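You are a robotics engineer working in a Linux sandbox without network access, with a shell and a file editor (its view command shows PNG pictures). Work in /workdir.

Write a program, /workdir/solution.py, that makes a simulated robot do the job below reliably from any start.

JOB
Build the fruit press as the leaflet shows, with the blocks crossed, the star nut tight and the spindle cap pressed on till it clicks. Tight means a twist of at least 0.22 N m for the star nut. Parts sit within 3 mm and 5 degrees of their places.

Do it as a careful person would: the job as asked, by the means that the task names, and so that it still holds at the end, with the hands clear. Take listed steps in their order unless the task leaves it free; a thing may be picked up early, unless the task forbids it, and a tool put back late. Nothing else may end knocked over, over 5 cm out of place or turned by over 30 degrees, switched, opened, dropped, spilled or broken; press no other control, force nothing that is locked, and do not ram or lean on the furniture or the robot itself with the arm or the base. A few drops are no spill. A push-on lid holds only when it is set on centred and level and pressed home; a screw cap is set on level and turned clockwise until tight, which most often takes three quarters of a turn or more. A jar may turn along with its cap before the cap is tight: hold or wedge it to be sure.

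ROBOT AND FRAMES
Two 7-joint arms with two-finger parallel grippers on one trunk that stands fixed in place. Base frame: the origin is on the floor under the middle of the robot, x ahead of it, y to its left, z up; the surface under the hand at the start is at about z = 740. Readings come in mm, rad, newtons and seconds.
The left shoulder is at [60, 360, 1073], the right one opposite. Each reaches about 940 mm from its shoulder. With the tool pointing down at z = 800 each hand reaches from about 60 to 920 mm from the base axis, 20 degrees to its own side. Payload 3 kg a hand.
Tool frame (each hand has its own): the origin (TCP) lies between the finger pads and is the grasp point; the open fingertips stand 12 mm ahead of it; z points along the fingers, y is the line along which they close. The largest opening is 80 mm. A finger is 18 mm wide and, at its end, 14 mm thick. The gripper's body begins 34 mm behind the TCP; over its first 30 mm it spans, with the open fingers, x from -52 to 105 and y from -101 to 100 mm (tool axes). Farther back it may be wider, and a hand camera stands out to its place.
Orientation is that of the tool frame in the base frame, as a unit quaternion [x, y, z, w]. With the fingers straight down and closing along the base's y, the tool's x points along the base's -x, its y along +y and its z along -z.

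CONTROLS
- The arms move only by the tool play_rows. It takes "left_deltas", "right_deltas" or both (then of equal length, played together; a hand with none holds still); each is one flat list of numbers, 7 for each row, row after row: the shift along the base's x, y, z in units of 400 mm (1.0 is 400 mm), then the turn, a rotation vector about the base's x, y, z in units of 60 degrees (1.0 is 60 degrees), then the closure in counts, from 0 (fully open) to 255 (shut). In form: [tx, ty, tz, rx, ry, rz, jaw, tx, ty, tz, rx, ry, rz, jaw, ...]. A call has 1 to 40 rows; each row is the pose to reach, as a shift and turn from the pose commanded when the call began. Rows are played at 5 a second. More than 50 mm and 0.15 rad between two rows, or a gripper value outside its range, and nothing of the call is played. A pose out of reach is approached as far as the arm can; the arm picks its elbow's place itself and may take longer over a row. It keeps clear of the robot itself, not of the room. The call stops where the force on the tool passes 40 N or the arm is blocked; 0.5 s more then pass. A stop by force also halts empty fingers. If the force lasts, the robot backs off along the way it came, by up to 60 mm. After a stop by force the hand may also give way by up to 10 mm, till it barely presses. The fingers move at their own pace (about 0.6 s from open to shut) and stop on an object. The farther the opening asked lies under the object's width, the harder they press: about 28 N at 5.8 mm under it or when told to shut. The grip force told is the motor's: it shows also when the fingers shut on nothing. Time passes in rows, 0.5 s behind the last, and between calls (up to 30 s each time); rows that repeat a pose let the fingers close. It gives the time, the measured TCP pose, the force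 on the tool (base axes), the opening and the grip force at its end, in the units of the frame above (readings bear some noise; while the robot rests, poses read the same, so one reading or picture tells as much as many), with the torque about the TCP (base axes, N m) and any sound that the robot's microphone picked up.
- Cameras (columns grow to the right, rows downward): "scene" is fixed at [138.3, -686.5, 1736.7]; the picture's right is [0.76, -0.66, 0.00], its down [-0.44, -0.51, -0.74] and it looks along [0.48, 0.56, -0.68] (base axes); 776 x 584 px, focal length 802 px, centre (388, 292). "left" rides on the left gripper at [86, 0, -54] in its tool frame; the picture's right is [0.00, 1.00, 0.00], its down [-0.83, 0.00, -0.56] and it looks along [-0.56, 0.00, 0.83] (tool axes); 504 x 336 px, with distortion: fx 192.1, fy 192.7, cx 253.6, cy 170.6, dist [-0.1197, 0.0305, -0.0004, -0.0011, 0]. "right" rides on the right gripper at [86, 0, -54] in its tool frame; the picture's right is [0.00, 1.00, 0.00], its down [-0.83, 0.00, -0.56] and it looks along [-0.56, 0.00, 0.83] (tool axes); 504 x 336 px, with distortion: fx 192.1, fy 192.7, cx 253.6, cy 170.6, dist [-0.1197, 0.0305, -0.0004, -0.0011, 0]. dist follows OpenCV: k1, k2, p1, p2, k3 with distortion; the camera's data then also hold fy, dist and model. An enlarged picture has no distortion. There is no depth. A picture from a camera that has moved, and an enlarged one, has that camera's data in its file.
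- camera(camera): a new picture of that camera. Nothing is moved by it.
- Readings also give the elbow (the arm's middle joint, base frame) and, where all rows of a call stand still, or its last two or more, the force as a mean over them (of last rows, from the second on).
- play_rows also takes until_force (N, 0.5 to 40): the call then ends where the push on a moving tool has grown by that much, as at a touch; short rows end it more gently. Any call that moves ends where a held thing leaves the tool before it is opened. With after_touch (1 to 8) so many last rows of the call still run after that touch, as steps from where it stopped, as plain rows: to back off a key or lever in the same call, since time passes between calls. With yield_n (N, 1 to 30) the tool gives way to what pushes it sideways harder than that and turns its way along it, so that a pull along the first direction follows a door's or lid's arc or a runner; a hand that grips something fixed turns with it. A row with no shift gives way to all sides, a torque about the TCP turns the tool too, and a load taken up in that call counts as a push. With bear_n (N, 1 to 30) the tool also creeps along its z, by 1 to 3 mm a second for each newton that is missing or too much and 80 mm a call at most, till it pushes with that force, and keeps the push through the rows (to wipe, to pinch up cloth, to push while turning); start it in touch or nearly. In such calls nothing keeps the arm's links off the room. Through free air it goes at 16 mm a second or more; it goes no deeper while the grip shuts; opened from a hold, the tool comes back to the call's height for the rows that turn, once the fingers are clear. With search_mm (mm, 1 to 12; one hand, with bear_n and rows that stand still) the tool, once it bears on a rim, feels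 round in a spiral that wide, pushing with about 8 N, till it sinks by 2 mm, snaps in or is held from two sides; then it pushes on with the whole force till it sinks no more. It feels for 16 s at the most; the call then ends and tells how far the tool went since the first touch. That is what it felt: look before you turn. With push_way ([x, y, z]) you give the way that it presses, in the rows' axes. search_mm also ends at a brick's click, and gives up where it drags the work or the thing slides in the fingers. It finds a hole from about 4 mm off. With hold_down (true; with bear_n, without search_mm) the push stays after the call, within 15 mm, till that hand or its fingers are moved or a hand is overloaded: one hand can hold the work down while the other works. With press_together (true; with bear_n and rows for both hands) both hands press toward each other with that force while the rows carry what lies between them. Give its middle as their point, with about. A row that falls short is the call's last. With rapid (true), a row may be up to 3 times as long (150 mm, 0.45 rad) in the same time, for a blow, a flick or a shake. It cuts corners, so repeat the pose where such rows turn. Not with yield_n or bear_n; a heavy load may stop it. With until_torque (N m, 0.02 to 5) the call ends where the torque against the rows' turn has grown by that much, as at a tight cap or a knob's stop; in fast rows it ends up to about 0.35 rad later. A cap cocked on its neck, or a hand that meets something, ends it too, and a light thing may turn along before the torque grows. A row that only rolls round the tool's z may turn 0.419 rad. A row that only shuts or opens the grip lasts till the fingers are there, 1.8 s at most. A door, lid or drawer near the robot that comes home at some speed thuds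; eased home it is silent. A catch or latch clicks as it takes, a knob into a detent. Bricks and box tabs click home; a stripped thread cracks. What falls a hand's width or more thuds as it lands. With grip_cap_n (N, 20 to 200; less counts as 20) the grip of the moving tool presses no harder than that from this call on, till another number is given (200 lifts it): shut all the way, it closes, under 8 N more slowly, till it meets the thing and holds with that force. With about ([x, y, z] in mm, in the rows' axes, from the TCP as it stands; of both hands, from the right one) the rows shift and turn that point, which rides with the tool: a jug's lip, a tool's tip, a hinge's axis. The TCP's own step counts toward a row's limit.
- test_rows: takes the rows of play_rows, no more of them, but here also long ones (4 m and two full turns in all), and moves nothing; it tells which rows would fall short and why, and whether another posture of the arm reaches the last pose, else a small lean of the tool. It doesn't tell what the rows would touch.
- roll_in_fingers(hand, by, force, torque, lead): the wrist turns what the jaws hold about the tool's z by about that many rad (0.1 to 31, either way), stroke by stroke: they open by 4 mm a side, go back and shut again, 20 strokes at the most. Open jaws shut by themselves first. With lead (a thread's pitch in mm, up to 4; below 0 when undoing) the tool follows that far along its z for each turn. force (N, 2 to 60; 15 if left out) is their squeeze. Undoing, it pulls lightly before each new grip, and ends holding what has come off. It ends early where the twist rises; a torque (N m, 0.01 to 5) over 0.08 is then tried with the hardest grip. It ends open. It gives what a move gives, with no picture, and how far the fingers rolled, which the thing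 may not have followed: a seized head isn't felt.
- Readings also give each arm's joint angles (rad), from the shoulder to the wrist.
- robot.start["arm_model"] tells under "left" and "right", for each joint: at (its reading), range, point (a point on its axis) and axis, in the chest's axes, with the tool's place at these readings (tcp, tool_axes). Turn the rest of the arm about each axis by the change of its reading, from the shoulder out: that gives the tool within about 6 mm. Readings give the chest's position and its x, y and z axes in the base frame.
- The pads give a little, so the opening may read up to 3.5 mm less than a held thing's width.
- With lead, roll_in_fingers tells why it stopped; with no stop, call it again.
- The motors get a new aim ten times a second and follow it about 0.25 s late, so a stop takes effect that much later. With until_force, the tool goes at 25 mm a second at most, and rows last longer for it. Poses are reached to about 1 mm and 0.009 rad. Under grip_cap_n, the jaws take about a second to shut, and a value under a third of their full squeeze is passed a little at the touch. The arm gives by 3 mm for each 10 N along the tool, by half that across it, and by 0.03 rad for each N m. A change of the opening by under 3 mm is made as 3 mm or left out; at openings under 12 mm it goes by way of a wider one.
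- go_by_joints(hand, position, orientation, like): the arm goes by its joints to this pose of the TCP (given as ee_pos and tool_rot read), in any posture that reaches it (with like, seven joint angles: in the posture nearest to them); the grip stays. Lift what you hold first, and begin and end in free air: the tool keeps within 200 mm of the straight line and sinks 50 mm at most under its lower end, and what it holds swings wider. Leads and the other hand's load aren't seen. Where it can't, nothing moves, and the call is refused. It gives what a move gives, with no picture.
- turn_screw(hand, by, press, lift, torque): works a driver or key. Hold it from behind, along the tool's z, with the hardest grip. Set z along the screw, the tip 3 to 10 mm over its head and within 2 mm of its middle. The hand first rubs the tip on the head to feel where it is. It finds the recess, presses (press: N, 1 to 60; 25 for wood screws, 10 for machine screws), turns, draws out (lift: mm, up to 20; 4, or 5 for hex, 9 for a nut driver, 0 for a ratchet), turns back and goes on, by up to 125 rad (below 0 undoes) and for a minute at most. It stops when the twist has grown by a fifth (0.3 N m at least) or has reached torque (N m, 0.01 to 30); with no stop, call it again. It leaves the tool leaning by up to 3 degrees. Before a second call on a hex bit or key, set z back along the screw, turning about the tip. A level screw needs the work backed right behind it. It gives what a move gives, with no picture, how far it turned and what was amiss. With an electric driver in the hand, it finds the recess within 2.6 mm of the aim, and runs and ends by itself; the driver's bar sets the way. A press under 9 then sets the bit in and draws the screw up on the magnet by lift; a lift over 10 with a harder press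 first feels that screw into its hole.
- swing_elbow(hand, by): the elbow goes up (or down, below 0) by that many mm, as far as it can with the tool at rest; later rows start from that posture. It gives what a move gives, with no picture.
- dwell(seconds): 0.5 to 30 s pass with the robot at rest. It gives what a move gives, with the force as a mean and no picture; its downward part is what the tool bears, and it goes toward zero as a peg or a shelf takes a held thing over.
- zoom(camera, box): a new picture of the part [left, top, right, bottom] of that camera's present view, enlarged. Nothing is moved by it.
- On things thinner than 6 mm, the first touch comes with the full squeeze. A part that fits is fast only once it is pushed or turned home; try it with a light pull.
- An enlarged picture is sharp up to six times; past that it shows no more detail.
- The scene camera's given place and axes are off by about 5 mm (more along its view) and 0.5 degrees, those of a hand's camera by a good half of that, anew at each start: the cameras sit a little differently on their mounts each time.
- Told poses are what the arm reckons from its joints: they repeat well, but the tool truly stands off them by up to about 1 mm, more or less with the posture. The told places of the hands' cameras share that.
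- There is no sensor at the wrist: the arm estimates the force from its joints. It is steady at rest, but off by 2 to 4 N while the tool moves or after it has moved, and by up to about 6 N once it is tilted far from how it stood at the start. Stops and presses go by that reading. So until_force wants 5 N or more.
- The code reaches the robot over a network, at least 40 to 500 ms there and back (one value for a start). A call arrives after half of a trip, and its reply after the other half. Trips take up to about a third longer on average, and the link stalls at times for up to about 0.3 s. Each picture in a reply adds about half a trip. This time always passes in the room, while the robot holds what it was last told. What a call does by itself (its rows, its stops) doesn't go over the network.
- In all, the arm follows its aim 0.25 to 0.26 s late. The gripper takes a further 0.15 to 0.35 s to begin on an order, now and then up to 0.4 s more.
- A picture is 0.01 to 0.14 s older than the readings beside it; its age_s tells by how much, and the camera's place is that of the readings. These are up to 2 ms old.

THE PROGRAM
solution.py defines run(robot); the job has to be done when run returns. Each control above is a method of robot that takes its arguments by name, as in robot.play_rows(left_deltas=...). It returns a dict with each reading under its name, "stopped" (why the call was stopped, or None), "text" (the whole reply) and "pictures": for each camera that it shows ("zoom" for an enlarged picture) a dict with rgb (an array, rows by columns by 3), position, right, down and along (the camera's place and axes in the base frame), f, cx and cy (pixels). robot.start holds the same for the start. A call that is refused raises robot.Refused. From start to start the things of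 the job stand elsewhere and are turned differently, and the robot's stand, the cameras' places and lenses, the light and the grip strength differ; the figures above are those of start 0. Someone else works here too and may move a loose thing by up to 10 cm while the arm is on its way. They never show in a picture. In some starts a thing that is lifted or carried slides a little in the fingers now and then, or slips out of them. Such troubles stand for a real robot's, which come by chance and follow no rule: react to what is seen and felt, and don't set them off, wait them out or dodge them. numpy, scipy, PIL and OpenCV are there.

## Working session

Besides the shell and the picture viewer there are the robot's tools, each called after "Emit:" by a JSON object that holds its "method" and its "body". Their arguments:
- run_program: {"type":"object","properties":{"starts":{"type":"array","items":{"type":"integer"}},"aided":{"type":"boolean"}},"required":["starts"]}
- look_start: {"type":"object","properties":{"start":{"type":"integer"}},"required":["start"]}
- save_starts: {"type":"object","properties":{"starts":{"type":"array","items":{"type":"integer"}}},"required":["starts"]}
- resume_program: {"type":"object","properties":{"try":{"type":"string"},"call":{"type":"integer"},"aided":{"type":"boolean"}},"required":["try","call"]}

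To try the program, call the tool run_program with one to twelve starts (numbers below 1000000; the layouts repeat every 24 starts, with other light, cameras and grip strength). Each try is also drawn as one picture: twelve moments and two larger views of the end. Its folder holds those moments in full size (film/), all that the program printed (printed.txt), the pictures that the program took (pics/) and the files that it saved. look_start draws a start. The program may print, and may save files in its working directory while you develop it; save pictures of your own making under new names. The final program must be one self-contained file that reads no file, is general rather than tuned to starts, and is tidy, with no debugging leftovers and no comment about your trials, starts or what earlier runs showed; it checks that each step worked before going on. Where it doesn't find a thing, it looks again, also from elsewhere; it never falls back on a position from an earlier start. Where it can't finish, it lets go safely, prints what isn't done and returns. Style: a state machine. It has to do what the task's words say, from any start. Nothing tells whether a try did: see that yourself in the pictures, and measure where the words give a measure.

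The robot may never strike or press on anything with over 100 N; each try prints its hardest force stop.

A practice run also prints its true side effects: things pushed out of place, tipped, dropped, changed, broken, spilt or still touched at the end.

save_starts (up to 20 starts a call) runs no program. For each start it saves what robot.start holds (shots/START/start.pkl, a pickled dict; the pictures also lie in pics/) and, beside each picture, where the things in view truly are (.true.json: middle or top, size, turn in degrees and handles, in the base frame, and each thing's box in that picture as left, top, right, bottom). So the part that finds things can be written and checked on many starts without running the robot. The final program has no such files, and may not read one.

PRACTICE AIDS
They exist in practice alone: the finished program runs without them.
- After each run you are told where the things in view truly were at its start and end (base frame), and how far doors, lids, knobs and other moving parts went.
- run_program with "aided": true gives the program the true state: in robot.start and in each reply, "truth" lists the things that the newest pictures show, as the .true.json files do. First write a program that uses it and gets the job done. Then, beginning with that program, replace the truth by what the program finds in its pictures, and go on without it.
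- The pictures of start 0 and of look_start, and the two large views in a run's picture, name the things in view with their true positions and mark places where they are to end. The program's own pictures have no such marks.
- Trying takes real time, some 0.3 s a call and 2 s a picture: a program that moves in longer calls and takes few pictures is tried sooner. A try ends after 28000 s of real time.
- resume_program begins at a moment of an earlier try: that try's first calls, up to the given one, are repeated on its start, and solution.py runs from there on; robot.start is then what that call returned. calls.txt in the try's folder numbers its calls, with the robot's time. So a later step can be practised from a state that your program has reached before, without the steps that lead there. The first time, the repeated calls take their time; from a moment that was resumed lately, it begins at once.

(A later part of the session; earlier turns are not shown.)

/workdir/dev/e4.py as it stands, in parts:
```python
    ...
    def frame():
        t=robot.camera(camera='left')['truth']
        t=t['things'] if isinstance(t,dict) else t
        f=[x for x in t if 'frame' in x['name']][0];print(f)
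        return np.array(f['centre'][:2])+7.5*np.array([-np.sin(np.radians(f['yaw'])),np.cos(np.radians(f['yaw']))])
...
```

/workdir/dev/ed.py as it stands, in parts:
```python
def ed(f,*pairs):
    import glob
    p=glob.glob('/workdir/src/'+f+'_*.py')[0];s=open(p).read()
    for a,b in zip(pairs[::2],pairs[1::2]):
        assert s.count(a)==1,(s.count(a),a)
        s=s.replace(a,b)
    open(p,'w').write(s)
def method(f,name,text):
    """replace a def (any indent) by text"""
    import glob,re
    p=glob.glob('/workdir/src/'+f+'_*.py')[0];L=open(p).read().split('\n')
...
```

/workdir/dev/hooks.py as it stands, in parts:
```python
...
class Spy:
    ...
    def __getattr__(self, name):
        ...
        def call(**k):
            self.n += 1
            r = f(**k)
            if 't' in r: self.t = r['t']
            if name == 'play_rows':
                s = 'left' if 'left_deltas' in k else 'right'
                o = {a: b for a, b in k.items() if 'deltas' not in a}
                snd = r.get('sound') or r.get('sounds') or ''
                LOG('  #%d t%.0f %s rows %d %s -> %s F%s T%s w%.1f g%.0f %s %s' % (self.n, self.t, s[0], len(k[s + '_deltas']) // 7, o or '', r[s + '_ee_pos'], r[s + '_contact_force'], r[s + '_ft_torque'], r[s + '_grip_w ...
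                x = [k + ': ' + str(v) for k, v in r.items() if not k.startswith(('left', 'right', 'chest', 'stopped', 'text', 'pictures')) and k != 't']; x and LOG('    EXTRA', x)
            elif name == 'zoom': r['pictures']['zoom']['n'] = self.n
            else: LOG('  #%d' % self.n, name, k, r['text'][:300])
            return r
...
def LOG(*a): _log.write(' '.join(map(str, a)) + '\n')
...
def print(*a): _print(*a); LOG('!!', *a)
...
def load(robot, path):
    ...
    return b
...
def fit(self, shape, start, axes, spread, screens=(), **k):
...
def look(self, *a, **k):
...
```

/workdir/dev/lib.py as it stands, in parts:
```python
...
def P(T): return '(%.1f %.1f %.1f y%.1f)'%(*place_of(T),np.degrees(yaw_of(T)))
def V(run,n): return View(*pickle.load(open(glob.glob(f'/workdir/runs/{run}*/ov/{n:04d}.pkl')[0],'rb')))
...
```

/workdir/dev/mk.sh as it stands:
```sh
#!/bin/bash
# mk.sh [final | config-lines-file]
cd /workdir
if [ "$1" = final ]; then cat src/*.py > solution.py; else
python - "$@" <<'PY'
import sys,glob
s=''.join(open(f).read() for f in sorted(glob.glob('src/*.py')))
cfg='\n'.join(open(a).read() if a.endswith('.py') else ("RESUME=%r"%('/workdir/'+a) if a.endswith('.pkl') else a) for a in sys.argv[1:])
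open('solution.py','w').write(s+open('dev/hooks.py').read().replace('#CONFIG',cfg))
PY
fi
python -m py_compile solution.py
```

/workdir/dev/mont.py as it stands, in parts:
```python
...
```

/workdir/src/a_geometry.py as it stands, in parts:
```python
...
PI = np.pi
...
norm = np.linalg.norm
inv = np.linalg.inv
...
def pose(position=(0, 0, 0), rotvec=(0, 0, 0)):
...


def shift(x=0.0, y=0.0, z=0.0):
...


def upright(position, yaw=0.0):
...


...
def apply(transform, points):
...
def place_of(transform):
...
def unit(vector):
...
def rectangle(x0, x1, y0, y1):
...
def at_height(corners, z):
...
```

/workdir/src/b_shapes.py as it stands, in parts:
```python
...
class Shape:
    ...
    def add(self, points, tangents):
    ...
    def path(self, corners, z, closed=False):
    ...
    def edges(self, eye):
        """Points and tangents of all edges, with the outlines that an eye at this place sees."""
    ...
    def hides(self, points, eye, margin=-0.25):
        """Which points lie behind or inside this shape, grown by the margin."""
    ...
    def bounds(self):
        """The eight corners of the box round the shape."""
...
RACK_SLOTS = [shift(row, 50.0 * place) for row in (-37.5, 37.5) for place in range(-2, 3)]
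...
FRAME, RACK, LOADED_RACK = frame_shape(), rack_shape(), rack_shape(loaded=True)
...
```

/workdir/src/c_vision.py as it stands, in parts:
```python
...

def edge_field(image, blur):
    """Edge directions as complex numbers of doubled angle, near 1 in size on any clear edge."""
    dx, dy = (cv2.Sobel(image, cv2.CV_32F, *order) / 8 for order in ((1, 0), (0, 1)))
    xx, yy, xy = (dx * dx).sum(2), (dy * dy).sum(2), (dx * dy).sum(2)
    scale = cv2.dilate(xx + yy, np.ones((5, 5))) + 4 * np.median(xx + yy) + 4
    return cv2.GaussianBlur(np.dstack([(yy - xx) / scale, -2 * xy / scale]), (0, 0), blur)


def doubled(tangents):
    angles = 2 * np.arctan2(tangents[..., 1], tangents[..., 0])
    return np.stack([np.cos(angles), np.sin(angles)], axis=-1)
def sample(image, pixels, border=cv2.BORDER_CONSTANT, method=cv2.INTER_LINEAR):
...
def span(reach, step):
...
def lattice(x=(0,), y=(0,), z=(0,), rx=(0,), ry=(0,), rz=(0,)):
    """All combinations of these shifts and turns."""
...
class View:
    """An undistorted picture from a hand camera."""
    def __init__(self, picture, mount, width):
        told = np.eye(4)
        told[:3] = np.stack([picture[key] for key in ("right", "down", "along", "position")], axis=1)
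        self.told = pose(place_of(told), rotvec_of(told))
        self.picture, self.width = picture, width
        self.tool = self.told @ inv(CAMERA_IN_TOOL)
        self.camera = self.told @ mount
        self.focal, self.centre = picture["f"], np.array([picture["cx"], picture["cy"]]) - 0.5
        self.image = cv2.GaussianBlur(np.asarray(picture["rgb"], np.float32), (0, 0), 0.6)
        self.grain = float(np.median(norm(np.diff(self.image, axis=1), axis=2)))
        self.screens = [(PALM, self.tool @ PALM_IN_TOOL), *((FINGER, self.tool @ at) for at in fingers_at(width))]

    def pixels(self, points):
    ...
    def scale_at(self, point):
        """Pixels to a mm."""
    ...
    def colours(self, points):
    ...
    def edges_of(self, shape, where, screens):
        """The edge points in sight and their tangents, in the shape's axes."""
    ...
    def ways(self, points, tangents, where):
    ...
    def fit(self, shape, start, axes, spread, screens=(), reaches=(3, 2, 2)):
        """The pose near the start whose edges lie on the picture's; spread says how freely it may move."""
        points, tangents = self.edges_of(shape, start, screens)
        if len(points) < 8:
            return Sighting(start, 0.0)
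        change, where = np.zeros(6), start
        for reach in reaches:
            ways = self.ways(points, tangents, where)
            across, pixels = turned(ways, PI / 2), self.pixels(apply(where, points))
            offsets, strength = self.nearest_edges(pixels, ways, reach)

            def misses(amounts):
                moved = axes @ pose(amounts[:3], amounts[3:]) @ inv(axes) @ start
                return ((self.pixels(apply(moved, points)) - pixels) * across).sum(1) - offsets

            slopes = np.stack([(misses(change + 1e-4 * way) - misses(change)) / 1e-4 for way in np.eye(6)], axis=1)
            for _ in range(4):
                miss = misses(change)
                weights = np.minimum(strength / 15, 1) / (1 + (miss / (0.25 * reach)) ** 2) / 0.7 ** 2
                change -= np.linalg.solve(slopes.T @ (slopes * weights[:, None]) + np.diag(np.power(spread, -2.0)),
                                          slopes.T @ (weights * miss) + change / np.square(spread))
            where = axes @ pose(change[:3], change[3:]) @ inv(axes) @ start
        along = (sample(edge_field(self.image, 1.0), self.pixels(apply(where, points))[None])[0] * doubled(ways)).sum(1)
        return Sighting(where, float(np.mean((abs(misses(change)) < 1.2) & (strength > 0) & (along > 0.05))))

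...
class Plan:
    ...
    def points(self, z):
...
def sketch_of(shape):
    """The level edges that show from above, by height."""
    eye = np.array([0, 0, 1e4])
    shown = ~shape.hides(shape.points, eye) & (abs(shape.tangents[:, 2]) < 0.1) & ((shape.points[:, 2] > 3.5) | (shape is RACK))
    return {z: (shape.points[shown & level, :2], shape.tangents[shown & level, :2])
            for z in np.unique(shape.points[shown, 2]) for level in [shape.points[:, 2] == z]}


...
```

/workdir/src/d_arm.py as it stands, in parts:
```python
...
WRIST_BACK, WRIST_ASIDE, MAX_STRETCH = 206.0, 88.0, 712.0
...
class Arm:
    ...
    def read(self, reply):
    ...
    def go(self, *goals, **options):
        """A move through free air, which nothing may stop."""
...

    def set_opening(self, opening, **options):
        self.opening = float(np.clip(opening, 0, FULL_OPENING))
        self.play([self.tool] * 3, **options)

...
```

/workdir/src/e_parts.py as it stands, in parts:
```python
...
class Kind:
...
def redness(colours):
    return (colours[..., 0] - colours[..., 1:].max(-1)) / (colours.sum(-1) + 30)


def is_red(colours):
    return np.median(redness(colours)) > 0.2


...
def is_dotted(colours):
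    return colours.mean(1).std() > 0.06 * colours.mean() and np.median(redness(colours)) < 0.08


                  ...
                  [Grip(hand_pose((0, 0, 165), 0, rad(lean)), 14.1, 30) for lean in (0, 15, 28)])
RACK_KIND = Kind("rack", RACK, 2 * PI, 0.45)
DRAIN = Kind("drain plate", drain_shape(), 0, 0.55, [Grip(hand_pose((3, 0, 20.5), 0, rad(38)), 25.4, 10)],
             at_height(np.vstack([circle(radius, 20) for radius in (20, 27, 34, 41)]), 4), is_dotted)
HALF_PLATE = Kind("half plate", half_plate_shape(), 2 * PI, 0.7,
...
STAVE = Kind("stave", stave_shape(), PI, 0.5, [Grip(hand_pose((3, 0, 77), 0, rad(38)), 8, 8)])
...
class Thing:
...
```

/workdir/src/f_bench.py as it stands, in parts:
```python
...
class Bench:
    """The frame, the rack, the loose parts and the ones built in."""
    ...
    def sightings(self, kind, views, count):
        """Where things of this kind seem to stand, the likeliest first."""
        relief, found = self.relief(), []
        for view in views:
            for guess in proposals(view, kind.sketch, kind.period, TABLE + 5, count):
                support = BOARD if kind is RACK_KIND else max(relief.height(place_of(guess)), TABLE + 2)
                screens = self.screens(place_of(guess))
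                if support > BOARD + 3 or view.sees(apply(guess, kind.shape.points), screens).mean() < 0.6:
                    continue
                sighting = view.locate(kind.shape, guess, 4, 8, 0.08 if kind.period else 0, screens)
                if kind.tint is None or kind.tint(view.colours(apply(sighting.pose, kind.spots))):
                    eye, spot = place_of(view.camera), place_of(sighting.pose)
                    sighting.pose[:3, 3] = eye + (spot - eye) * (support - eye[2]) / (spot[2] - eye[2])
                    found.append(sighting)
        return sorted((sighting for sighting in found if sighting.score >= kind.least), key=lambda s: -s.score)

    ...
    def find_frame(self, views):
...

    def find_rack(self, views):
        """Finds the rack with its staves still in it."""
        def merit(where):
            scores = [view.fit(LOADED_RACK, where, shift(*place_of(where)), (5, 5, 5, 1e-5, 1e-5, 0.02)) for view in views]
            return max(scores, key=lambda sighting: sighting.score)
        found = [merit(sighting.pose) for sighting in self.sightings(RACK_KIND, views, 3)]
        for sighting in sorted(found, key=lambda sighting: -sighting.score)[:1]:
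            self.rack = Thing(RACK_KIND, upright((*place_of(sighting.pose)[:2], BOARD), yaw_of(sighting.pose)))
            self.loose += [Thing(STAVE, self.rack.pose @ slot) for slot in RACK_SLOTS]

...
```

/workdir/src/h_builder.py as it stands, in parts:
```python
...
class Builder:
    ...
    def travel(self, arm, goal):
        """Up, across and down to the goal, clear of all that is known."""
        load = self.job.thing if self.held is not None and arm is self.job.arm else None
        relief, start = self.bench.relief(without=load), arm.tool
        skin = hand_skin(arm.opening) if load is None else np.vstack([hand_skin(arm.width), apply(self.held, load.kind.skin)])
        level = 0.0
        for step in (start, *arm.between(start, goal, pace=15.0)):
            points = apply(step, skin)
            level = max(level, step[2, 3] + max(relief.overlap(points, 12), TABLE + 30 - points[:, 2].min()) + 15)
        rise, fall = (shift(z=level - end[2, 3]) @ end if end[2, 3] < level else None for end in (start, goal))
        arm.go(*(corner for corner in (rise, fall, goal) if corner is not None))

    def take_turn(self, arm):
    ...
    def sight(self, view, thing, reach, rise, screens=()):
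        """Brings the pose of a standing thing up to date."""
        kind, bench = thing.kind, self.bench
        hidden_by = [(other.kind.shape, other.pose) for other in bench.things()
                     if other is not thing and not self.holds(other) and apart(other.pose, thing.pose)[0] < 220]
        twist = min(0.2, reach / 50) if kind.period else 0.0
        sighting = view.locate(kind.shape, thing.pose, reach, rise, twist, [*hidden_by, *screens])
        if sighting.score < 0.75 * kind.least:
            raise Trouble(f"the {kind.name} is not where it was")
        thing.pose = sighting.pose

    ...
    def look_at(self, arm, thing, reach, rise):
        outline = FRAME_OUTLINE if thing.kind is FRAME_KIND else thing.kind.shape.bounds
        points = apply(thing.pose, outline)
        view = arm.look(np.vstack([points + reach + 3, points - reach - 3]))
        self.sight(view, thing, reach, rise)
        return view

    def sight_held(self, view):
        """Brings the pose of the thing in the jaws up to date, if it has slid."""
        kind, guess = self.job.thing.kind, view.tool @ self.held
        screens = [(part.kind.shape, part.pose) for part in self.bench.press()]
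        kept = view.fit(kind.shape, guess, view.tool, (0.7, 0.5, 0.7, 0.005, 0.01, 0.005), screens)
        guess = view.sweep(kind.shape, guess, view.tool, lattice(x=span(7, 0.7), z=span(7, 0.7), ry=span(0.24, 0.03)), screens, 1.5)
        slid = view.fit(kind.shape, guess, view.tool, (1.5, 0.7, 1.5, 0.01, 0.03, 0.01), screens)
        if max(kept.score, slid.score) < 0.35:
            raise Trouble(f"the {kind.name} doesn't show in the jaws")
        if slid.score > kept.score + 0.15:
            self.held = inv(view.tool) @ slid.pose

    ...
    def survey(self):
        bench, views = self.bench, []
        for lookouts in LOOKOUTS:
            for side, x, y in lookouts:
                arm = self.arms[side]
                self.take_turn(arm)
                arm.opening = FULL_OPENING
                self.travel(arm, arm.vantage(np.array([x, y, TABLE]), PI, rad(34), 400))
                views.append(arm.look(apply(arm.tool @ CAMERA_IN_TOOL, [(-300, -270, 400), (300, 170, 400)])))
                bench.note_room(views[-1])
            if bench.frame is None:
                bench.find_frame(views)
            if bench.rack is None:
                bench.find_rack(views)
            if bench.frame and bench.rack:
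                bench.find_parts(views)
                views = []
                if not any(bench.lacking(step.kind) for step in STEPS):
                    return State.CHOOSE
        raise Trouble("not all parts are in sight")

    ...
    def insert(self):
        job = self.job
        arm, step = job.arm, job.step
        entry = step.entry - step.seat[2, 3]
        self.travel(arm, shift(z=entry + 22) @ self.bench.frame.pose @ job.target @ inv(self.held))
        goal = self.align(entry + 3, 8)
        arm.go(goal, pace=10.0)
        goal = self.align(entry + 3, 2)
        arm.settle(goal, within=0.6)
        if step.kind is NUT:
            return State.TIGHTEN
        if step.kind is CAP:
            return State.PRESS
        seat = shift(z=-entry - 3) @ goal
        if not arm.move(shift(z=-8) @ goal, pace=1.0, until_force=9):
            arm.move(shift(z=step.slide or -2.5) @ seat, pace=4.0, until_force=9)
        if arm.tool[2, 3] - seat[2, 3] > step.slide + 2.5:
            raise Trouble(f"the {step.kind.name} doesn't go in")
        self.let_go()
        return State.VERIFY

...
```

View /workdir/dev/m.png

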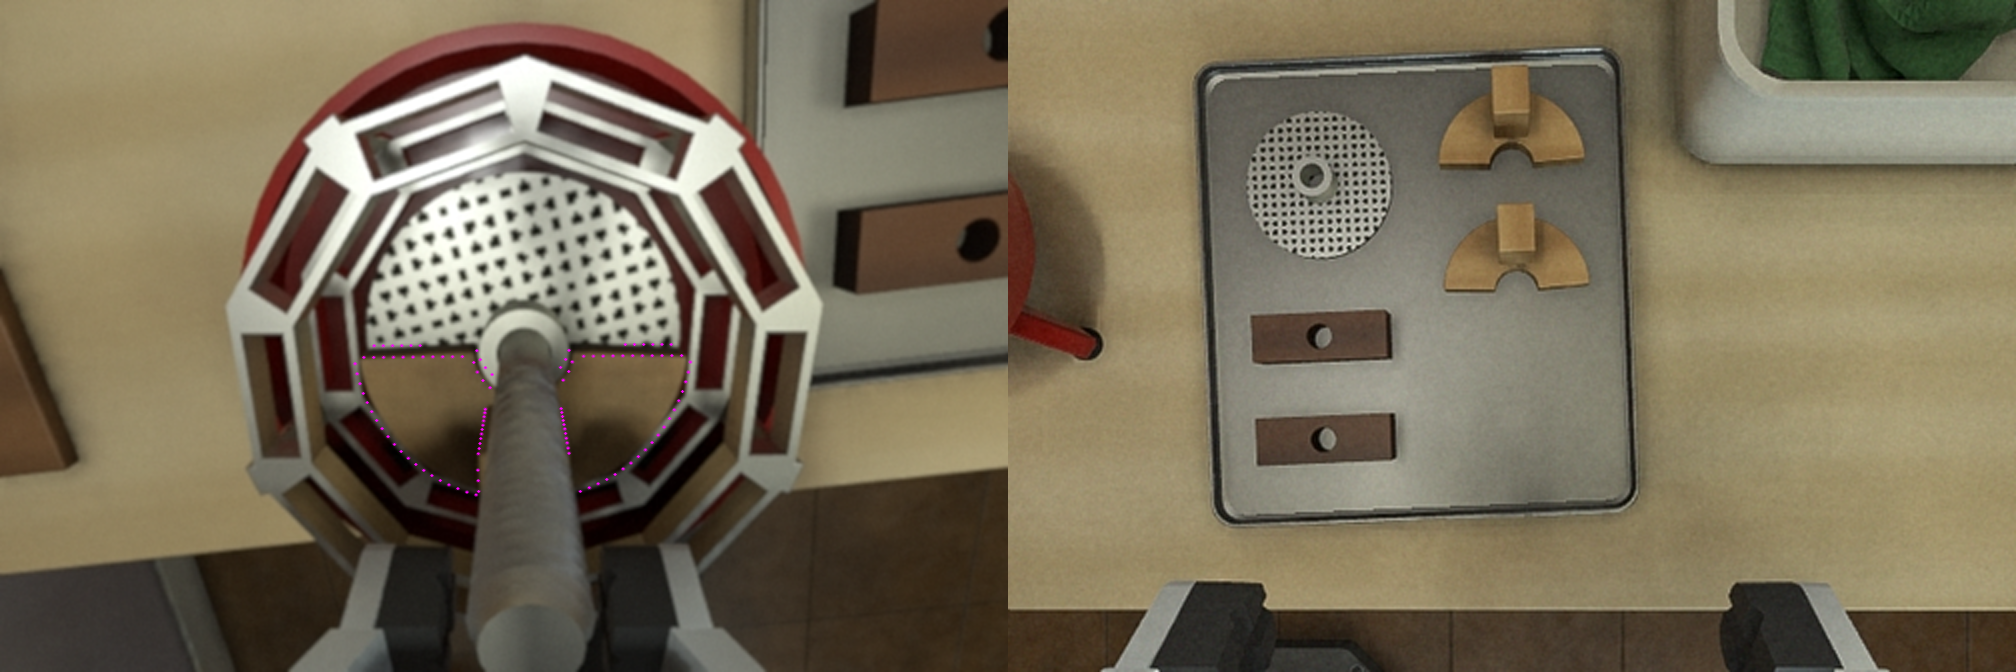

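```bash
cd /workdir; python - <<'EOF'
exec(open('/workdir/dev/ed.py').read())
ed('c',"""    shown = ~shape.hides(shape.points, eye) & (abs(shape.tangents[:, 2]) < 0.1) & ((shape.points[:, 2] > 3.5) | (shape is RACK))
""","""    raised = shape.points[:, 2] > shape.bounds[:, 2].min() + 3.5
    shown = raised & (abs(shape.tangents[:, 2]) < 0.1) & ~shape.hides(shape.points, eye)
""")
ed('e','''RACK_KIND = Kind("rack", RACK, 2 * PI, 0.45)
''','''RACK_KIND = Kind("rack", RACK, 2 * PI, 0.45)
FULL_RACK = Kind("rack", LOADED_RACK, 2 * PI, 0.5, [], at_height(rectangle(-170, -100, -80, 80), 0), is_warm)
''','''    return (colours[..., 0] - colours[..., 1:].max(-1)) / (colours.sum(-1) + 30)''','''    red, green, blue = np.moveaxis(colours, -1, 0)
    return (red - green - 1.2 * abs(green - blue)) / (red + green + blue + 30)''','redness(colours)) > 0.2','redness(colours)) > 0.07','redness(colours)) < 0.08','redness(colours)) < 0.05')
method('f','find_rack','''
    def find_rack(self, views):
        """Finds the rack with its staves still in it."""
        for sighting in self.sightings(FULL_RACK, views, 2)[:1]:
            self.rack = Thing(RACK_KIND, sighting.pose)
            self.loose += [Thing(STAVE, self.rack.pose @ slot) for slot in RACK_SLOTS]
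''')
ed('f','kind is RACK_KIND else','kind is FULL_RACK else')
ed('h','step.slide + 2.5','step.slide + 6')
EOF
cat > dev/t.py <<'EOF'
exec(open('/workdir/dev/lib.py').read())
sets=[[V('015_start5',int(os.path.basename(f)[:4])) for f in sorted(glob.glob('/workdir/runs/015_start5/ov/*.pkl'))][:4]]
sets+=[[View(p,np.eye(4),80) for _,p in pickle.load(open(f,'rb'))] for f in sorted(glob.glob('/workdir/runs/012*/log.pkl'))+sorted(glob.glob('/workdir/runs/009*/log.pkl'))[2::2]]
for Vs in sets:
    t=time.time();b=Bench();b.find_frame(Vs);FULL_RACK.least=.2
    print(P(b.frame.pose),[(P(s.pose),round(s.score,2)) for s in b.sightings(FULL_RACK,Vs,2)[:4]],'%.0fs'%(time.time()-t))
EOF
python dev/t.py; dev/mk.sh
```

```text
(751.9 -29.8 742.0 y-94.4) [('(782.3 237.1 750.0 y-0.0)', 0.79), ('(783.0 238.5 750.0 y-0.1)', 0.78), ('(782.2 287.2 750.0 y-0.0)', 0.6), ('(782.8 188.3 750.0 y-0.1)', 0.6)] 9s
(749.1 88.5 742.0 y-82.7) [('(784.2 387.3 750.0 y0.1)', 0.73), ('(781.9 386.2 750.0 y-0.1)', 0.69), ('(780.9 338.4 750.0 y0.0)', 0.61), ('(783.9 337.0 750.0 y0.1)', 0.56)] 15s
(743.1 120.5 742.0 y-65.7) [('(765.0 388.1 750.0 y-3.5)', 0.77), ('(767.2 387.4 750.0 y-3.3)', 0.69), ('(762.6 340.6 750.0 y-3.2)', 0.65), ('(763.9 337.3 750.0 y-3.3)', 0.58)] 14s
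(730.4 -49.8 742.0 y-92.0) [('(782.9 238.9 750.0 y0.0)', 0.83), ('(783.0 244.2 750.0 y0.2)', 0.79), ('(781.0 243.3 750.0 y-0.0)', 0.78), ('(781.1 238.9 750.0 y0.4)', 0.78)] 14s
(738.9 -49.5 742.0 y-92.0) [('(781.6 239.5 750.0 y0.2)', 0.83), ('(781.9 235.3 750.0 y-0.2)', 0.81), ('(781.3 234.9 750.0 y0.1)', 0.78), ('(780.5 238.7 750.0 y-0.2)', 0.77)] 14s
(743.1 17.8 742.0 y-97.1) [('(752.1 289.6 750.0 y-0.4)', 0.8), ('(751.3 290.5 750.0 y-0.5)', 0.72), ('(751.6 240.3 750.0 y-0.5)', 0.64), ('(751.9 340.2 750.0 y-0.4)', 0.58)] 12s
(745.4 -19.2 742.0 y-101.5) [('(760.3 246.0 750.0 y3.0)', 0.71), ('(761.1 244.3 750.0 y3.0)', 0.69), ('(763.0 195.9 750.0 y2.9)', 0.58), ('(758.8 294.5 750.0 y2.8)', 0.52)] 13s
(732.0 110.0 742.0 y-92.0) [('(783.7 387.5 750.0 y-0.0)', 0.71), ('(784.8 391.5 750.0 y0.1)', 0.69), ('(784.3 438.1 750.0 y-0.1)', 0.57), ('(784.8 340.4 750.0 y180.0)', 0.54)] 13s
(755.1 180.1 742.0 y-74.6) [('(781.3 441.0 750.0 y0.1)', 0.75), ('(782.3 439.4 750.0 y-0.4)', 0.71), ('(783.2 390.3 750.0 y-0.1)', 0.61), ('(781.0 491.2 750.0 y-0.2)', 0.51)] 12s
(752.1 49.2 742.0 y-77.2) [('(781.8 336.5 750.0 y-0.7)', 0.72), ('(783.2 386.0 750.0 y-0.3)', 0.61), ('(782.4 386.0 750.0 y-0.3)', 0.58), ('(781.0 286.4 750.0 y-0.3)', 0.55)] 12s
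```

Emit:
{"method": "run_program", "body": {"starts": [0,5]}}

```text
start 0: the program ran to its end; ended at 326 s after 167 calls; force stops 0; side effects: press stave9 is still touched; picture: runs/016_start0/film.png
truly, at the start (base frame, mm): fruit press frame middle [744.0, 91.0, 833.0], turned -83.0 degrees; press stave middle [820.0, 490.0, 790.0], turned 0.0 degrees; press stave middle [820.0, 440.0, 790.0], turned 0.0 degrees; press stave middle [820.0, 390.0, 790.0], turned 0.0 degrees; press stave middle [820.0, 340.0, 790.0], turned 0.0 degrees; press stave middle [820.0, 290.0, 790.0], turned 0.0 degrees; press stave middle [745.0, 490.0, 790.0], turned 0.0 degrees; press stave middle [745.0, 440.0, 790.0], turned 0.0 degrees; press stave middle [745.0, 390.0, 790.0], turned 0.0 degrees; press stave middle [745.0, 340.0, 790.0], turned 0.0 degrees; press stave middle [745.0, 290.0, 790.0], turned 0.0 degrees; drain plate middle [800.0, -113.0, 753.0], turned -90.0 degrees; half plate middle [829.0, -240.0, 767.0], turned -90.0 degrees; press block middle [700.0, -113.0, 753.0], turned -90.0 degrees; half plate middle [749.0, -240.0, 767.0], turned -90.0 degrees; press block middle [635.0, -113.0, 753.0], turned -90.0 degrees
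truly, at the end (base frame, mm): fruit press frame middle [623.0, 54.0, 833.0], turned -97.0 degrees; press stave middle [820.0, 490.0, 790.0], turned 0.0 degrees; press stave middle [820.0, 440.0, 790.0], turned 0.0 degrees; press stave middle [820.0, 390.0, 790.0], turned 0.0 degrees; press stave middle [820.0, 340.0, 790.0], turned 0.0 degrees; press stave middle [657.0, 5.0, 840.0], turned 30.0 degrees; press stave middle [745.0, 490.0, 790.0], turned 0.0 degrees; press stave middle [745.0, 440.0, 790.0], turned 0.0 degrees; press stave middle [745.0, 390.0, 790.0], turned 0.0 degrees; press stave middle [745.0, 340.0, 790.0], turned 0.0 degrees; press stave middle [680.0, 31.0, 840.0], turned 64.0 degrees; drain plate middle [630.0, 53.0, 809.0], turned -82.0 degrees; half plate middle [654.0, 51.0, 827.0], turned -97.0 degrees; press block middle [700.0, -113.0, 753.0], turned -90.0 degrees; half plate middle [605.0, 57.0, 827.0], turned 83.0 degrees; press block middle [635.0, -113.0, 753.0], turned -90.0 degrees
pick: the fingers met something over the stave
built 5 calls 167 t 325.6

start 5: the program ran to its end; ended at 546 s after 320 calls; force stops 0; side effects: press stave3 is still touched; picture: runs/016_start5/film.png
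truly, at the start (base frame, mm): fruit press frame middle [745.0, -32.0, 833.0], turned -94.0 degrees; press stave middle [820.0, 340.0, 790.0], turned 0.0 degrees; press stave middle [820.0, 290.0, 790.0], turned 0.0 degrees; press stave middle [820.0, 240.0, 790.0], turned 0.0 degrees; press stave middle [820.0, 190.0, 790.0], turned 0.0 degrees; press stave middle [820.0, 140.0, 790.0], turned 0.0 degrees; press stave middle [745.0, 340.0, 790.0], turned 0.0 degrees; press stave middle [745.0, 290.0, 790.0], turned 0.0 degrees; press stave middle [745.0, 240.0, 790.0], turned 0.0 degrees; press stave middle [745.0, 190.0, 790.0], turned 0.0 degrees; press stave middle [745.0, 140.0, 790.0], turned 0.0 degrees; drain plate middle [805.0, -261.0, 753.0], turned -88.0 degrees; half plate middle [840.0, -387.0, 767.0], turned -88.0 degrees; press block middle [705.0, -265.0, 753.0], turned -88.0 degrees; half plate middle [760.0, -390.0, 767.0], turned -88.0 degrees; press block middle [640.0, -268.0, 753.0], turned -88.0 degrees
truly, at the end (base frame, mm): fruit press frame middle [646.0, -31.0, 833.0], turned -101.0 degrees; press stave middle [707.0, -25.0, 840.0], turned -83.0 degrees; press stave middle [596.0, -40.0, 840.0], turned 97.0 degrees; press stave middle [611.0, -71.0, 840.0], turned -47.0 degrees; press stave middle [640.0, -88.0, 840.0], turned -11.0 degrees; press stave middle [602.0, -6.0, 840.0], turned 61.0 degrees; press stave middle [692.0, 6.0, 840.0], turned -47.0 degrees; press stave middle [701.0, -59.0, 840.0], turned -119.0 degrees; press stave middle [662.0, 22.0, 840.0], turned -11.0 degrees; press stave middle [628.0, 18.0, 840.0], turned 25.0 degrees; press stave middle [675.0, -84.0, 840.0], turned 25.0 degrees; drain plate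 middle [652.0, -33.0, 809.0], turned -69.0 degrees; half plate middle [675.0, -37.0, 827.0], turned -101.0 degrees; press block middle [705.0, -265.0, 753.0], turned -88.0 degrees; half plate middle [629.0, -28.0, 827.0], turned 79.0 degrees; press block middle [640.0, -268.0, 753.0], turned -88.0 degrees
pick: the right arm stopped on its way: stopped in row 2 (right hand): the arm was blocked (forearm on something outside); the commanded pose is now the measured one
built 13 calls 320 t 545.8
```

```bash
cd /workdir; tail -9 runs/016_start0/log.txt | cut -c1-200; echo; tail -12 runs/016_start5/log.txt | cut -c1-200; grep "until_force': 9" runs/016_start5/log.txt | cut -c1-150 | head -14; grep -A2 "VERIFY" runs/016_start5/log.txt | grep -c fit; python dev/mont.py dev/m.png 2 0.8 $(ls runs/016_start0/ov/*.jpg | tail -2) $(ls runs/016_start5/film/* | tail -2)
```

```text
== PICK #161 t316 cpu48 stave left grip 0 (746.7 337.7 750.0|0.0 -0.0 0.1) -> (-17.5 -53.9 59.5|-0.0 0.0 162.0) cost 0.8
  #162 t321 l rows 15  -> [744.2, 337.5, 887.7] F[-2.5, 2.5, 2.5] T[-0.51, 0.02, -0.14] w15.6 g0  
    fit #163 stave 0.49 (743.5 344.3 750.0|0.0 -0.0 -1.2)
  #164 t323 l rows 3  -> [739.6, 344.9, 849.6] F[-2.8, 2.7, 3.5] T[-0.48, 0.03, 0.04] w15.6 g0  
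    fit #165 stave 0.40 (738.2 343.7 750.0|0.0 -0.0 -3.9)
  #166 t324 l rows 2  -> [735.1, 343.8, 850.0] F[-3.6, 3.6, 1.5] T[-0.53, -0.06, -0.06] w15.6 g0  
  #167 t326 l rows 7 {'until_force': 8} -> [735.2, 343.1, 845.0] F[-3.1, 2.5, 3.8] T[-0.33, -0.06, 0.04] w15.6 g0 row 4 (left hand): the force on the tool changed by as much 
!! pick: the fingers met something over the stave
== RECOVER #167 t326 cpu48

  #315 t541 r rows 2  -> [704.8, -253.6, 784.7] F[-1.4, 0.6, -0.2] T[-0.09, -0.06, 0.0] w37.4 g0  
  #316 t543 r rows 6 {'until_force': 8} -> [707.2, -252.2, 768.8] F[-1.5, 0.2, -0.4] T[-0.25, -0.11, -0.25] w37.4 g0  
    EXTRA ['the right forearm leant on something, up to 20 N: ']
    fit #317 block 0.99 (705.8 -263.7 745.7|-0.0 0.0 92.4)
  #318 t544 r rows 2  -> [705.8, -252.9, 768.0] F[-0.8, 0.5, 1.2] T[-0.14, -0.04, -0.23] w37.4 g0  
    EXTRA ['the right forearm leant on something, up to 29 N: ']
  #319 t545 r rows 2  -> [705.4, -253.1, 767.5] F[-0.7, 0.4, 0.5] T[-0.18, -0.03, -0.16] w37.4 g0  
    EXTRA ['the right forearm leant on something, up to 38 N: ', 'hardest press of base, trunk or arm so far: 38 N']
  #320 t546 r rows 2  -> [707.0, -252.8, 767.3] F[-1.4, 0.9, 0.0] T[-0.26, -0.17, -0.17] w37.4 g0 row 2 (right hand): the arm was blocked (forearm on somethi 
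    EXTRA ['the right forearm leant on something, up to 41 N: ', 'hardest press of base, trunk or arm so far: 41 N', 'stops so far: 1']
!! pick: the right arm stopped on its way: stopped in row 2 (right hand): the arm was blocked (forearm on something outside); the commanded pose is now the measured one
== RECOVER #320 t546 cpu65
  #55 t112 r rows 9 {'until_force': 9} -> [647.8, -30.8, 941.6] F[0.9, 0.9, -0.6] T[-0.1, 0.04, -0.29] w23.8 g26  
  #56 t117 r rows 24 {'until_force': 9} -> [648.4, -30.5, 850.2] F[-0.9, -0.4, -1.6] T[-0.02, -0.25, -0.25] w23.8 g26  
  #73 t146 r rows 9 {'until_force': 9} -> [628.6, -28.0, 897.2] F[-0.8, 0.8, 0.7] T[-0.05, 0.08, -0.2] w21.4 g26  
  #74 t150 r rows 13 {'until_force': 9} -> [629.1, -28.7, 851.3] F[-0.3, -0.2, 3.0] T[-0.16, 0.1, -0.21] w21.4 g26  
  #107 t200 r rows 10 {'until_force': 9} -> [675.1, -36.8, 897.6] F[-1.9, 0.8, 0.0] T[-0.12, -0.18, -0.08] w21.4 g26  
  #108 t203 r rows 13 {'until_force': 9} -> [674.9, -37.2, 851.7] F[-2.0, 1.2, 1.7] T[-0.21, -0.18, -0.09] w21.4 g26 row 13 (right hand): the force on
  #142 t261 l rows 10 {'until_force': 9} -> [671.2, -85.7, 925.7] F[1.8, 2.4, -3.5] T[-0.04, -0.16, -0.05] w7.5 g26  
  #143 t264 l rows 14 {'until_force': 9} -> [671.5, -85.2, 877.5] F[1.8, 2.8, 2.5] T[-0.27, 0.01, 0.17] w7.5 g26  
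  #159 t287 l rows 10 {'until_force': 9} -> [600.7, -8.4, 926.0] F[1.3, 0.9, -0.7] T[-0.25, 0.01, 0.08] w7.5 g26  
  #160 t290 l rows 14 {'until_force': 9} -> [600.0, -9.2, 877.4] F[2.1, 2.7, 6.8] T[-0.23, 0.07, 0.29] w7.5 g26  
  #177 t314 l rows 9 {'until_force': 9} -> [624.3, 16.7, 925.2] F[2.2, 0.9, -1.6] T[-0.19, -0.07, 0.27] w7.5 g26  
  #178 t317 l rows 14 {'until_force': 9} -> [624.4, 16.1, 876.8] F[2.6, -0.2, -1.5] T[-0.15, 0.05, 0.15] w7.5 g26 row 14 (left hand): the force on the
  #194 t340 l rows 9 {'until_force': 9} -> [636.8, -87.4, 926.0] F[2.8, -0.4, -0.3] T[-0.03, 0.09, 0.17] w7.5 g26  
  #195 t343 l rows 14 {'until_force': 9} -> [637.0, -87.0, 877.0] F[1.7, 0.0, 3.1] T[-0.22, -0.26, 0.19] w7.5 g26  
13
```

View /workdir/dev/m.png

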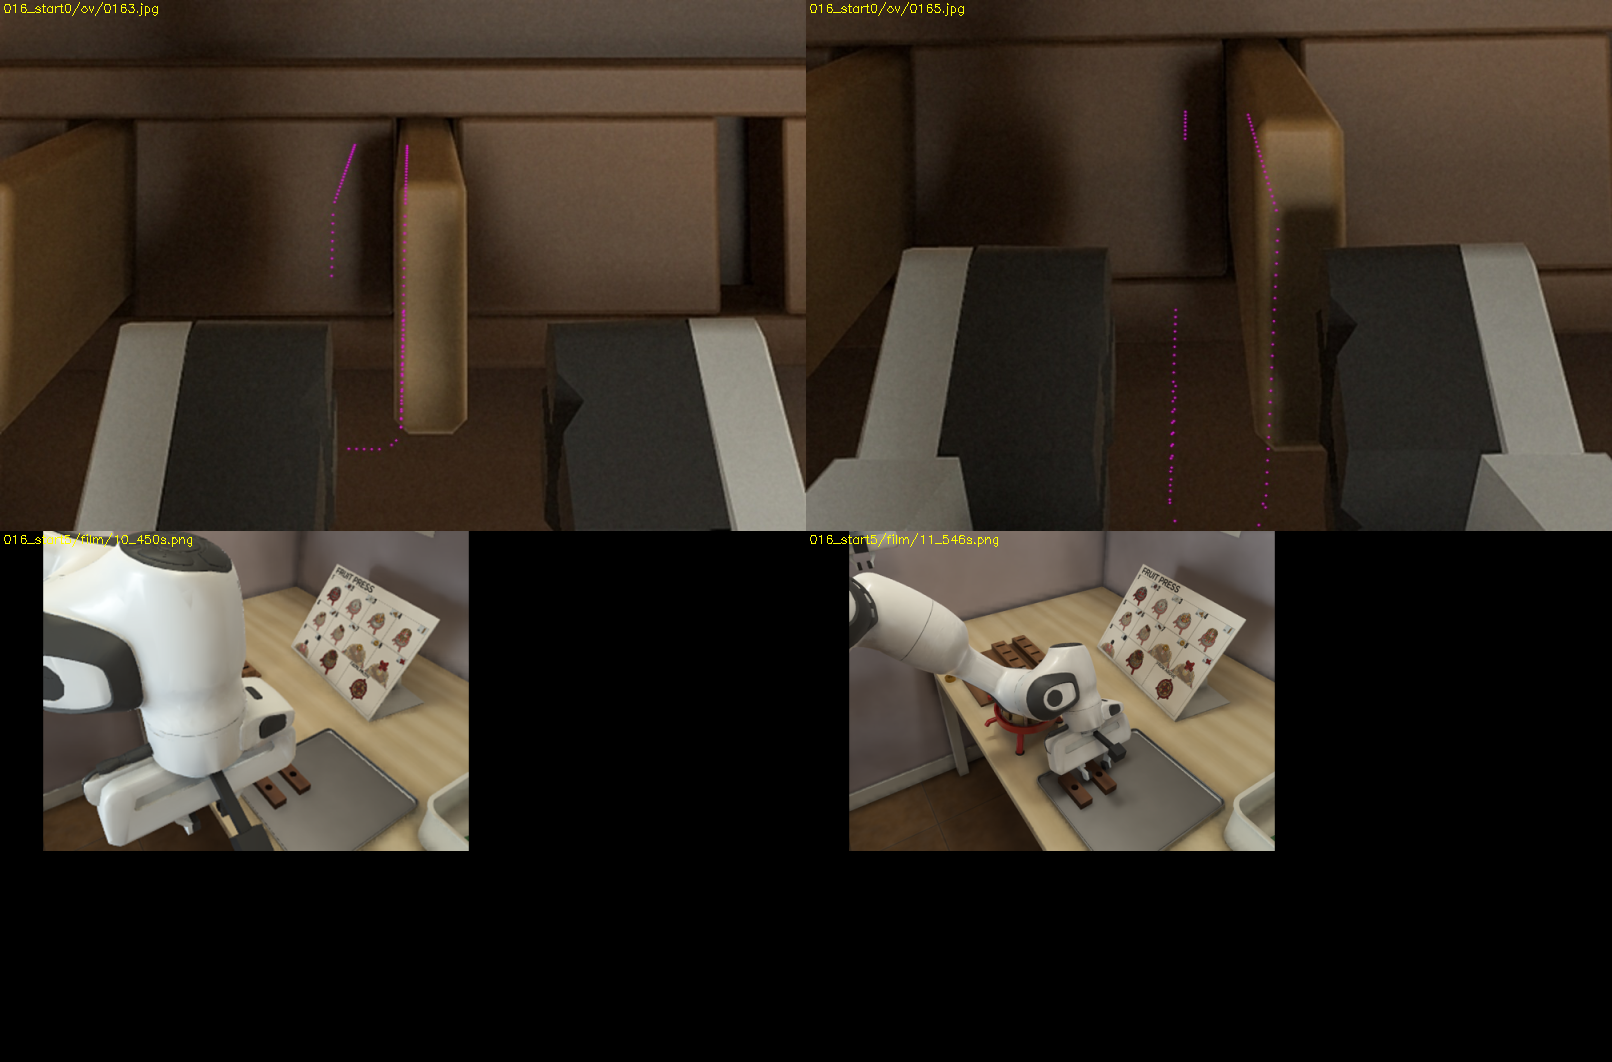

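```bash
cd /workdir; for r in 016_start0 016_start5; do grep -A4 "== VERIFY" runs/$r/log.txt | grep fit | cut -c1-80 | head -8; grep "mount" runs/$r/log.txt; done; grep "until_force': 9" runs/016_start0/log.txt | cut -c1-150 | head -6; grep -c SLID runs/016*/log.txt; python - <<'EOF'
exec(open('/workdir/dev/ed.py').read())
method('c','sweep','''
    def sweep(self, shape, guess, axes, steps, screens=(), blur=1.0, count=1):
        """Of the guess moved by each step, given in those axes, the distinct poses that lie best on edges."""
        points, tangents = self.edges_of(shape, guess, screens)
        if len(points) < 8:
            return [guess]
        few = np.linspace(0, len(points) - 1, min(len(points), 300)).astype(int)
        points, tangents = points[few], tangents[few]
        directions, scores = self.directions(blur), np.zeros(len(steps))
        for turn in np.unique(steps[:, 3:], axis=0):
            chosen = (steps[:, 3:] == turn).all(1)
            swung = axes @ pose(rotvec=turn) @ inv(axes) @ guess
            found = sample(directions, self.pixels(apply(swung, points) + (steps[chosen, :3] @ axes[:3, :3].T)[:, None]))
            scores[chosen] = (found * doubled(self.ways(points, tangents, swung))).sum(2).mean(1)
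        poses, outlines = [], []
        for step in steps[np.argsort(-scores)[:60 * count - 59]]:
            where = axes @ pose(step[:3], step[3:]) @ inv(axes) @ guess
            outline = self.pixels(apply(where, points))
            if len(poses) < count and all(norm(outline - other, axis=1).max() > 5 * blur for other in outlines):
                poses.append(where)
                outlines.append(outline)
        return poses

    def directions(self, blur):
        if blur not in self.fields:
            self.fields[blur] = edge_field(self.image, blur)
        return self.fields[blur]
''')
method('c','locate','''
    def locate(self, shape, guess, reach, rise=0.0, twist=0.0, screens=(), count=1):
        """Finds a thing that stands level within reach of the guess, sideways, in height and in yaw."""
        pixel = 1 / self.scale_at(apply(guess, shape.points.mean(0)))
        axes = shift(*place_of(guess))
        if reach <= 1.5 * pixel:
            return self.fit(shape, guess, axes, (3, 3, max(rise, 1e-3), 1e-5, 1e-5, max(twist, 1e-5)), screens)
        step, size = max(reach / 10, pixel), norm(shape.points[:, :2], axis=1).max()
        steps = lattice(span(reach, step), span(reach, step), span(rise, 2.5 * step), rz=span(twist, 1.5 * step / size))
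        nearer = (2.5 * step if step > 1.5 * pixel else 0.0, min(rise, 6 * step), min(twist, 3 * step / size))
        return max((self.locate(shape, where, *nearer, screens)
                    for where in self.sweep(shape, guess, axes, steps, screens, max(1.0, 0.5 * step / pixel), count)),
                   key=lambda sighting: sighting.score)
''')
ed('c',"sample(edge_field(self.image, 1.0), self","sample(self.directions(1.0), self","        self.grain = ","        self.fields = {}\n        self.grain = ")
method('c','edge_field','''
def edge_field(image, blur):
    """Edge directions as complex numbers of doubled angle, near 1 in size on any clear edge."""
    if blur > 1:
        image = cv2.GaussianBlur(image, (0, 0), 0.5 * blur)
    dx, dy = (cv2.Sobel(image, cv2.CV_32F, *order) * max(blur, 1) / 8 for order in ((1, 0), (0, 1)))
    xx, yy, xy = (dx * dx).sum(2), (dy * dy).sum(2), (dx * dy).sum(2)
    scale = cv2.dilate(xx + yy, np.ones((2 * round(blur) + 3,) * 2)) + 4 * np.median(xx + yy) + 4 * max(blur, 1) ** 2
    return cv2.GaussianBlur(np.dstack([(yy - xx) / scale, -2 * xy / scale]), (0, 0), min(blur, 0.3 + 0.7 * blur))
''')
ed('h',"twist, [*hidden_by, *screens])","twist, [*hidden_by, *screens], 4 if reach > 5 else 1)","screens, 1.5)\n","screens, 1.5)[0]\n",
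"view = arm.look(np.vstack([points + reach + 3, points - reach - 3]))","view = arm.look(np.vstack([points + reach + 3, points - reach - 3]), least=45.0)",
'''        arm.go(*(corner for corner in (rise, fall, goal) if corner is not None))
''','''        arm.go(*(corner for corner in (rise, goal if fall is None else fall) if corner is not None))
        arm.raise_elbow()
        if fall is not None:
            arm.go(goal)
''')
ed('d','''    def set_opening(''','''    def raise_elbow(self):
        """Swings the elbow back up if it has drifted round the line from shoulder to wrist."""
        line = unit(apply(self.tool, (0, 0, -WRIST_BACK)) - self.shoulder)
        elbow = self.reply[self.side + "_elbow"] - self.shoulder
        aside = elbow - (elbow @ line) * line
        sag = norm(aside) * norm(line[:2]) - aside[2]
        if sag > 30:
            self.read(self.robot.swing_elbow(hand=self.side, by=float(sag)))

    def set_opening(''')
s=open('/workdir/dev/hooks.py').read()
s=s.replace("w%.1f g%.0f %s %s' %","w%.1f g%.0f E%s %s %s' %").replace("r[s + '_grip_force'], ","r[s + '_grip_force'], np.round(r[s + '_elbow']).astype(int), ").replace("else: LOG('  #%d' % self.n, name, k, r['text'][:300])","else: LOG('  #%d' % self.n, name, k, r[k.get('hand', 'left') + '_elbow'], r['stopped'] or '', [k + ': ' + str(v) for k, v in r.items() if not k.startswith(('left', 'right', 'chest', 'stopped', 'text', 'pictures'))])")
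open('/workdir/dev/hooks.py','w').write(s)
EOF
cat > dev/t.py <<'EOF'
exec(open('/workdir/dev/lib.py').read())
rack=[(RACK,upright((782.5,390,750)))]
for run,n,p in (('016_start0',163,(746,338)),('016_start0',165,(746,338)),('013',171,(820,290)),('013',190,(745,340))):
    v=V(run,n)
    for d in ((0,0),(5,7),(-8,-4)):
      for c in (1,4):
        t=time.time();r=v.locate(STAVE.shape,upright((*np.add(p,d),750)),15,0,.2,rack,c);print(n,c,P(r.pose),'%.2f %.1fs'%(r.score,time.time()-t),end=' | ')
      print()
EOF
python dev/t.py
```

```text
    fit #72 frame 0.91 (627.1 54.6 741.3|-0.0 -0.0 -96.4)
    fit #72 drain 0.96 (627.6 54.3 801.2|-0.0 0.0 8.6)
    fit #91 frame 0.94 (627.6 54.2 741.6|-0.0 -0.0 -96.4)
    fit #91 half 0.65 (628.0 54.3 807.9|-0.0 0.0 83.3)
    fit #125 frame 0.93 (627.6 53.8 741.6|-0.0 -0.0 -96.4)
    fit #125 half 0.78 (627.4 54.6 808.0|-0.0 -0.0 -96.2)
    fit #144 frame 0.95 (628.2 51.6 740.1|-0.0 -0.0 -96.7)
    fit #144 stave 0.88 (679.7 28.3 799.7|-0.0 0.0 63.7)
   mount (-1.8 -1.6 2.6|-0.2 0.3 0.1) frame (750.6 90.3 739.4|0.0 0.0 -82.7)
   mount (-0.2 1.7 -2.2|-0.0 -0.1 -0.0) frame (627.9 54.1 740.5|-0.0 -0.0 -96.4)
    fit #59 frame 0.94 (651.4 -30.7 740.8|-0.0 -0.0 -101.0)
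    fit #59 drain 0.94 (651.4 -31.3 799.6|-0.0 0.0 19.0)
    fit #77 frame 0.94 (651.8 -31.1 741.2|-0.0 -0.0 -101.0)
    fit #77 half 0.80 (653.1 -32.0 807.8|-0.0 0.0 78.4)
    fit #111 frame 0.94 (652.1 -31.2 741.2|-0.0 -0.0 -101.0)
    fit #111 half 0.81 (651.1 -30.8 808.1|-0.0 -0.0 -101.3)
    fit #146 frame 0.95 (649.8 -32.8 740.2|-0.0 -0.0 -101.0)
    fit #146 stave 0.72 (675.3 -83.7 805.3|-0.0 0.0 25.5)
   mount (1.0 0.5 -3.5|-0.2 0.1 -0.1) frame (751.1 -30.7 740.0|0.0 -0.0 -94.3)
   mount (-0.0 0.2 0.9|0.1 -0.1 -0.1) frame (651.0 -33.1 739.7|-0.0 -0.0 -101.0)
  #68 t153 r rows 10 {'until_force': 9} -> [627.1, 55.8, 940.4] F[-0.4, -0.9, -0.8] T[0.32, 0.02, 0.01] w24.4 g28  
  #69 t158 r rows 24 {'until_force': 9} -> [626.7, 55.3, 848.9] F[-0.6, -0.9, 0.9] T[0.38, 0.08, -0.16] w24.4 g27  
  #87 t191 r rows 9 {'until_force': 9} -> [604.9, 56.7, 896.9] F[-0.8, -0.6, -0.4] T[0.25, -0.16, 0.05] w21.2 g28  
  #88 t194 r rows 13 {'until_force': 9} -> [606.0, 57.1, 852.2] F[-2.2, -0.9, 4.6] T[0.1, -0.04, -0.12] w21.2 g28  
  #121 t248 r rows 10 {'until_force': 9} -> [651.9, 50.8, 896.2] F[-0.4, 0.7, 0.1] T[-0.16, 0.04, 0.06] w21.4 g28  
  #122 t251 r rows 13 {'until_force': 9} -> [652.3, 51.4, 851.8] F[-0.7, 0.5, 3.3] T[0.01, 0.04, -0.08] w21.4 g28  
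runs/016_start0/log.txt:0
runs/016_start5/log.txt:0
163 1 (745.2 337.2 750.0 y-0.3) 0.99 0.1s | 163 4 (745.2 337.2 750.0 y-0.3) 0.99 0.2s | 
163 1 (745.2 337.2 750.0 y-0.3) 0.99 0.1s | 163 4 (745.2 337.2 750.0 y-0.3) 0.99 0.2s | 
163 1 (745.2 337.2 750.0 y-0.3) 0.99 0.1s | 163 4 (745.2 337.2 750.0 y-0.3) 0.99 0.2s | 
165 1 (745.7 336.1 750.0 y8.6) 0.60 0.1s | 165 4 (745.1 337.1 750.0 y-0.0) 0.93 0.2s | 
165 1 (739.7 343.6 750.0 y-1.5) 0.39 0.1s | 165 4 (745.0 337.1 750.0 y0.1) 0.96 0.2s | 
165 1 (745.1 337.1 750.0 y-0.0) 0.93 0.1s | 165 4 (745.1 337.1 750.0 y-0.0) 0.93 0.2s | 
171 1 (819.5 287.0 750.0 y-0.4) 1.00 0.1s | 171 4 (819.5 287.0 750.0 y-0.4) 1.00 0.2s | 
171 1 (819.5 287.0 750.0 y-0.4) 1.00 0.1s | 171 4 (819.5 287.0 750.0 y-0.4) 1.00 0.2s | 
171 1 (819.5 287.0 750.0 y-0.4) 1.00 0.1s | 171 4 (819.5 287.0 750.0 y-0.4) 1.00 0.2s | 
190 1 (744.8 337.4 750.0 y-0.4) 0.99 0.1s | 190 4 (744.8 337.4 750.0 y-0.4) 0.99 0.2s | 
190 1 (744.8 337.4 750.0 y-0.5) 0.99 0.1s | 190 4 (744.8 337.4 750.0 y-0.5) 0.99 0.2s | 
190 1 (744.8 337.4 750.0 y-0.4) 0.99 0.1s | 190 4 (744.8 337.4 750.0 y-0.4) 0.99 0.2s | 
```

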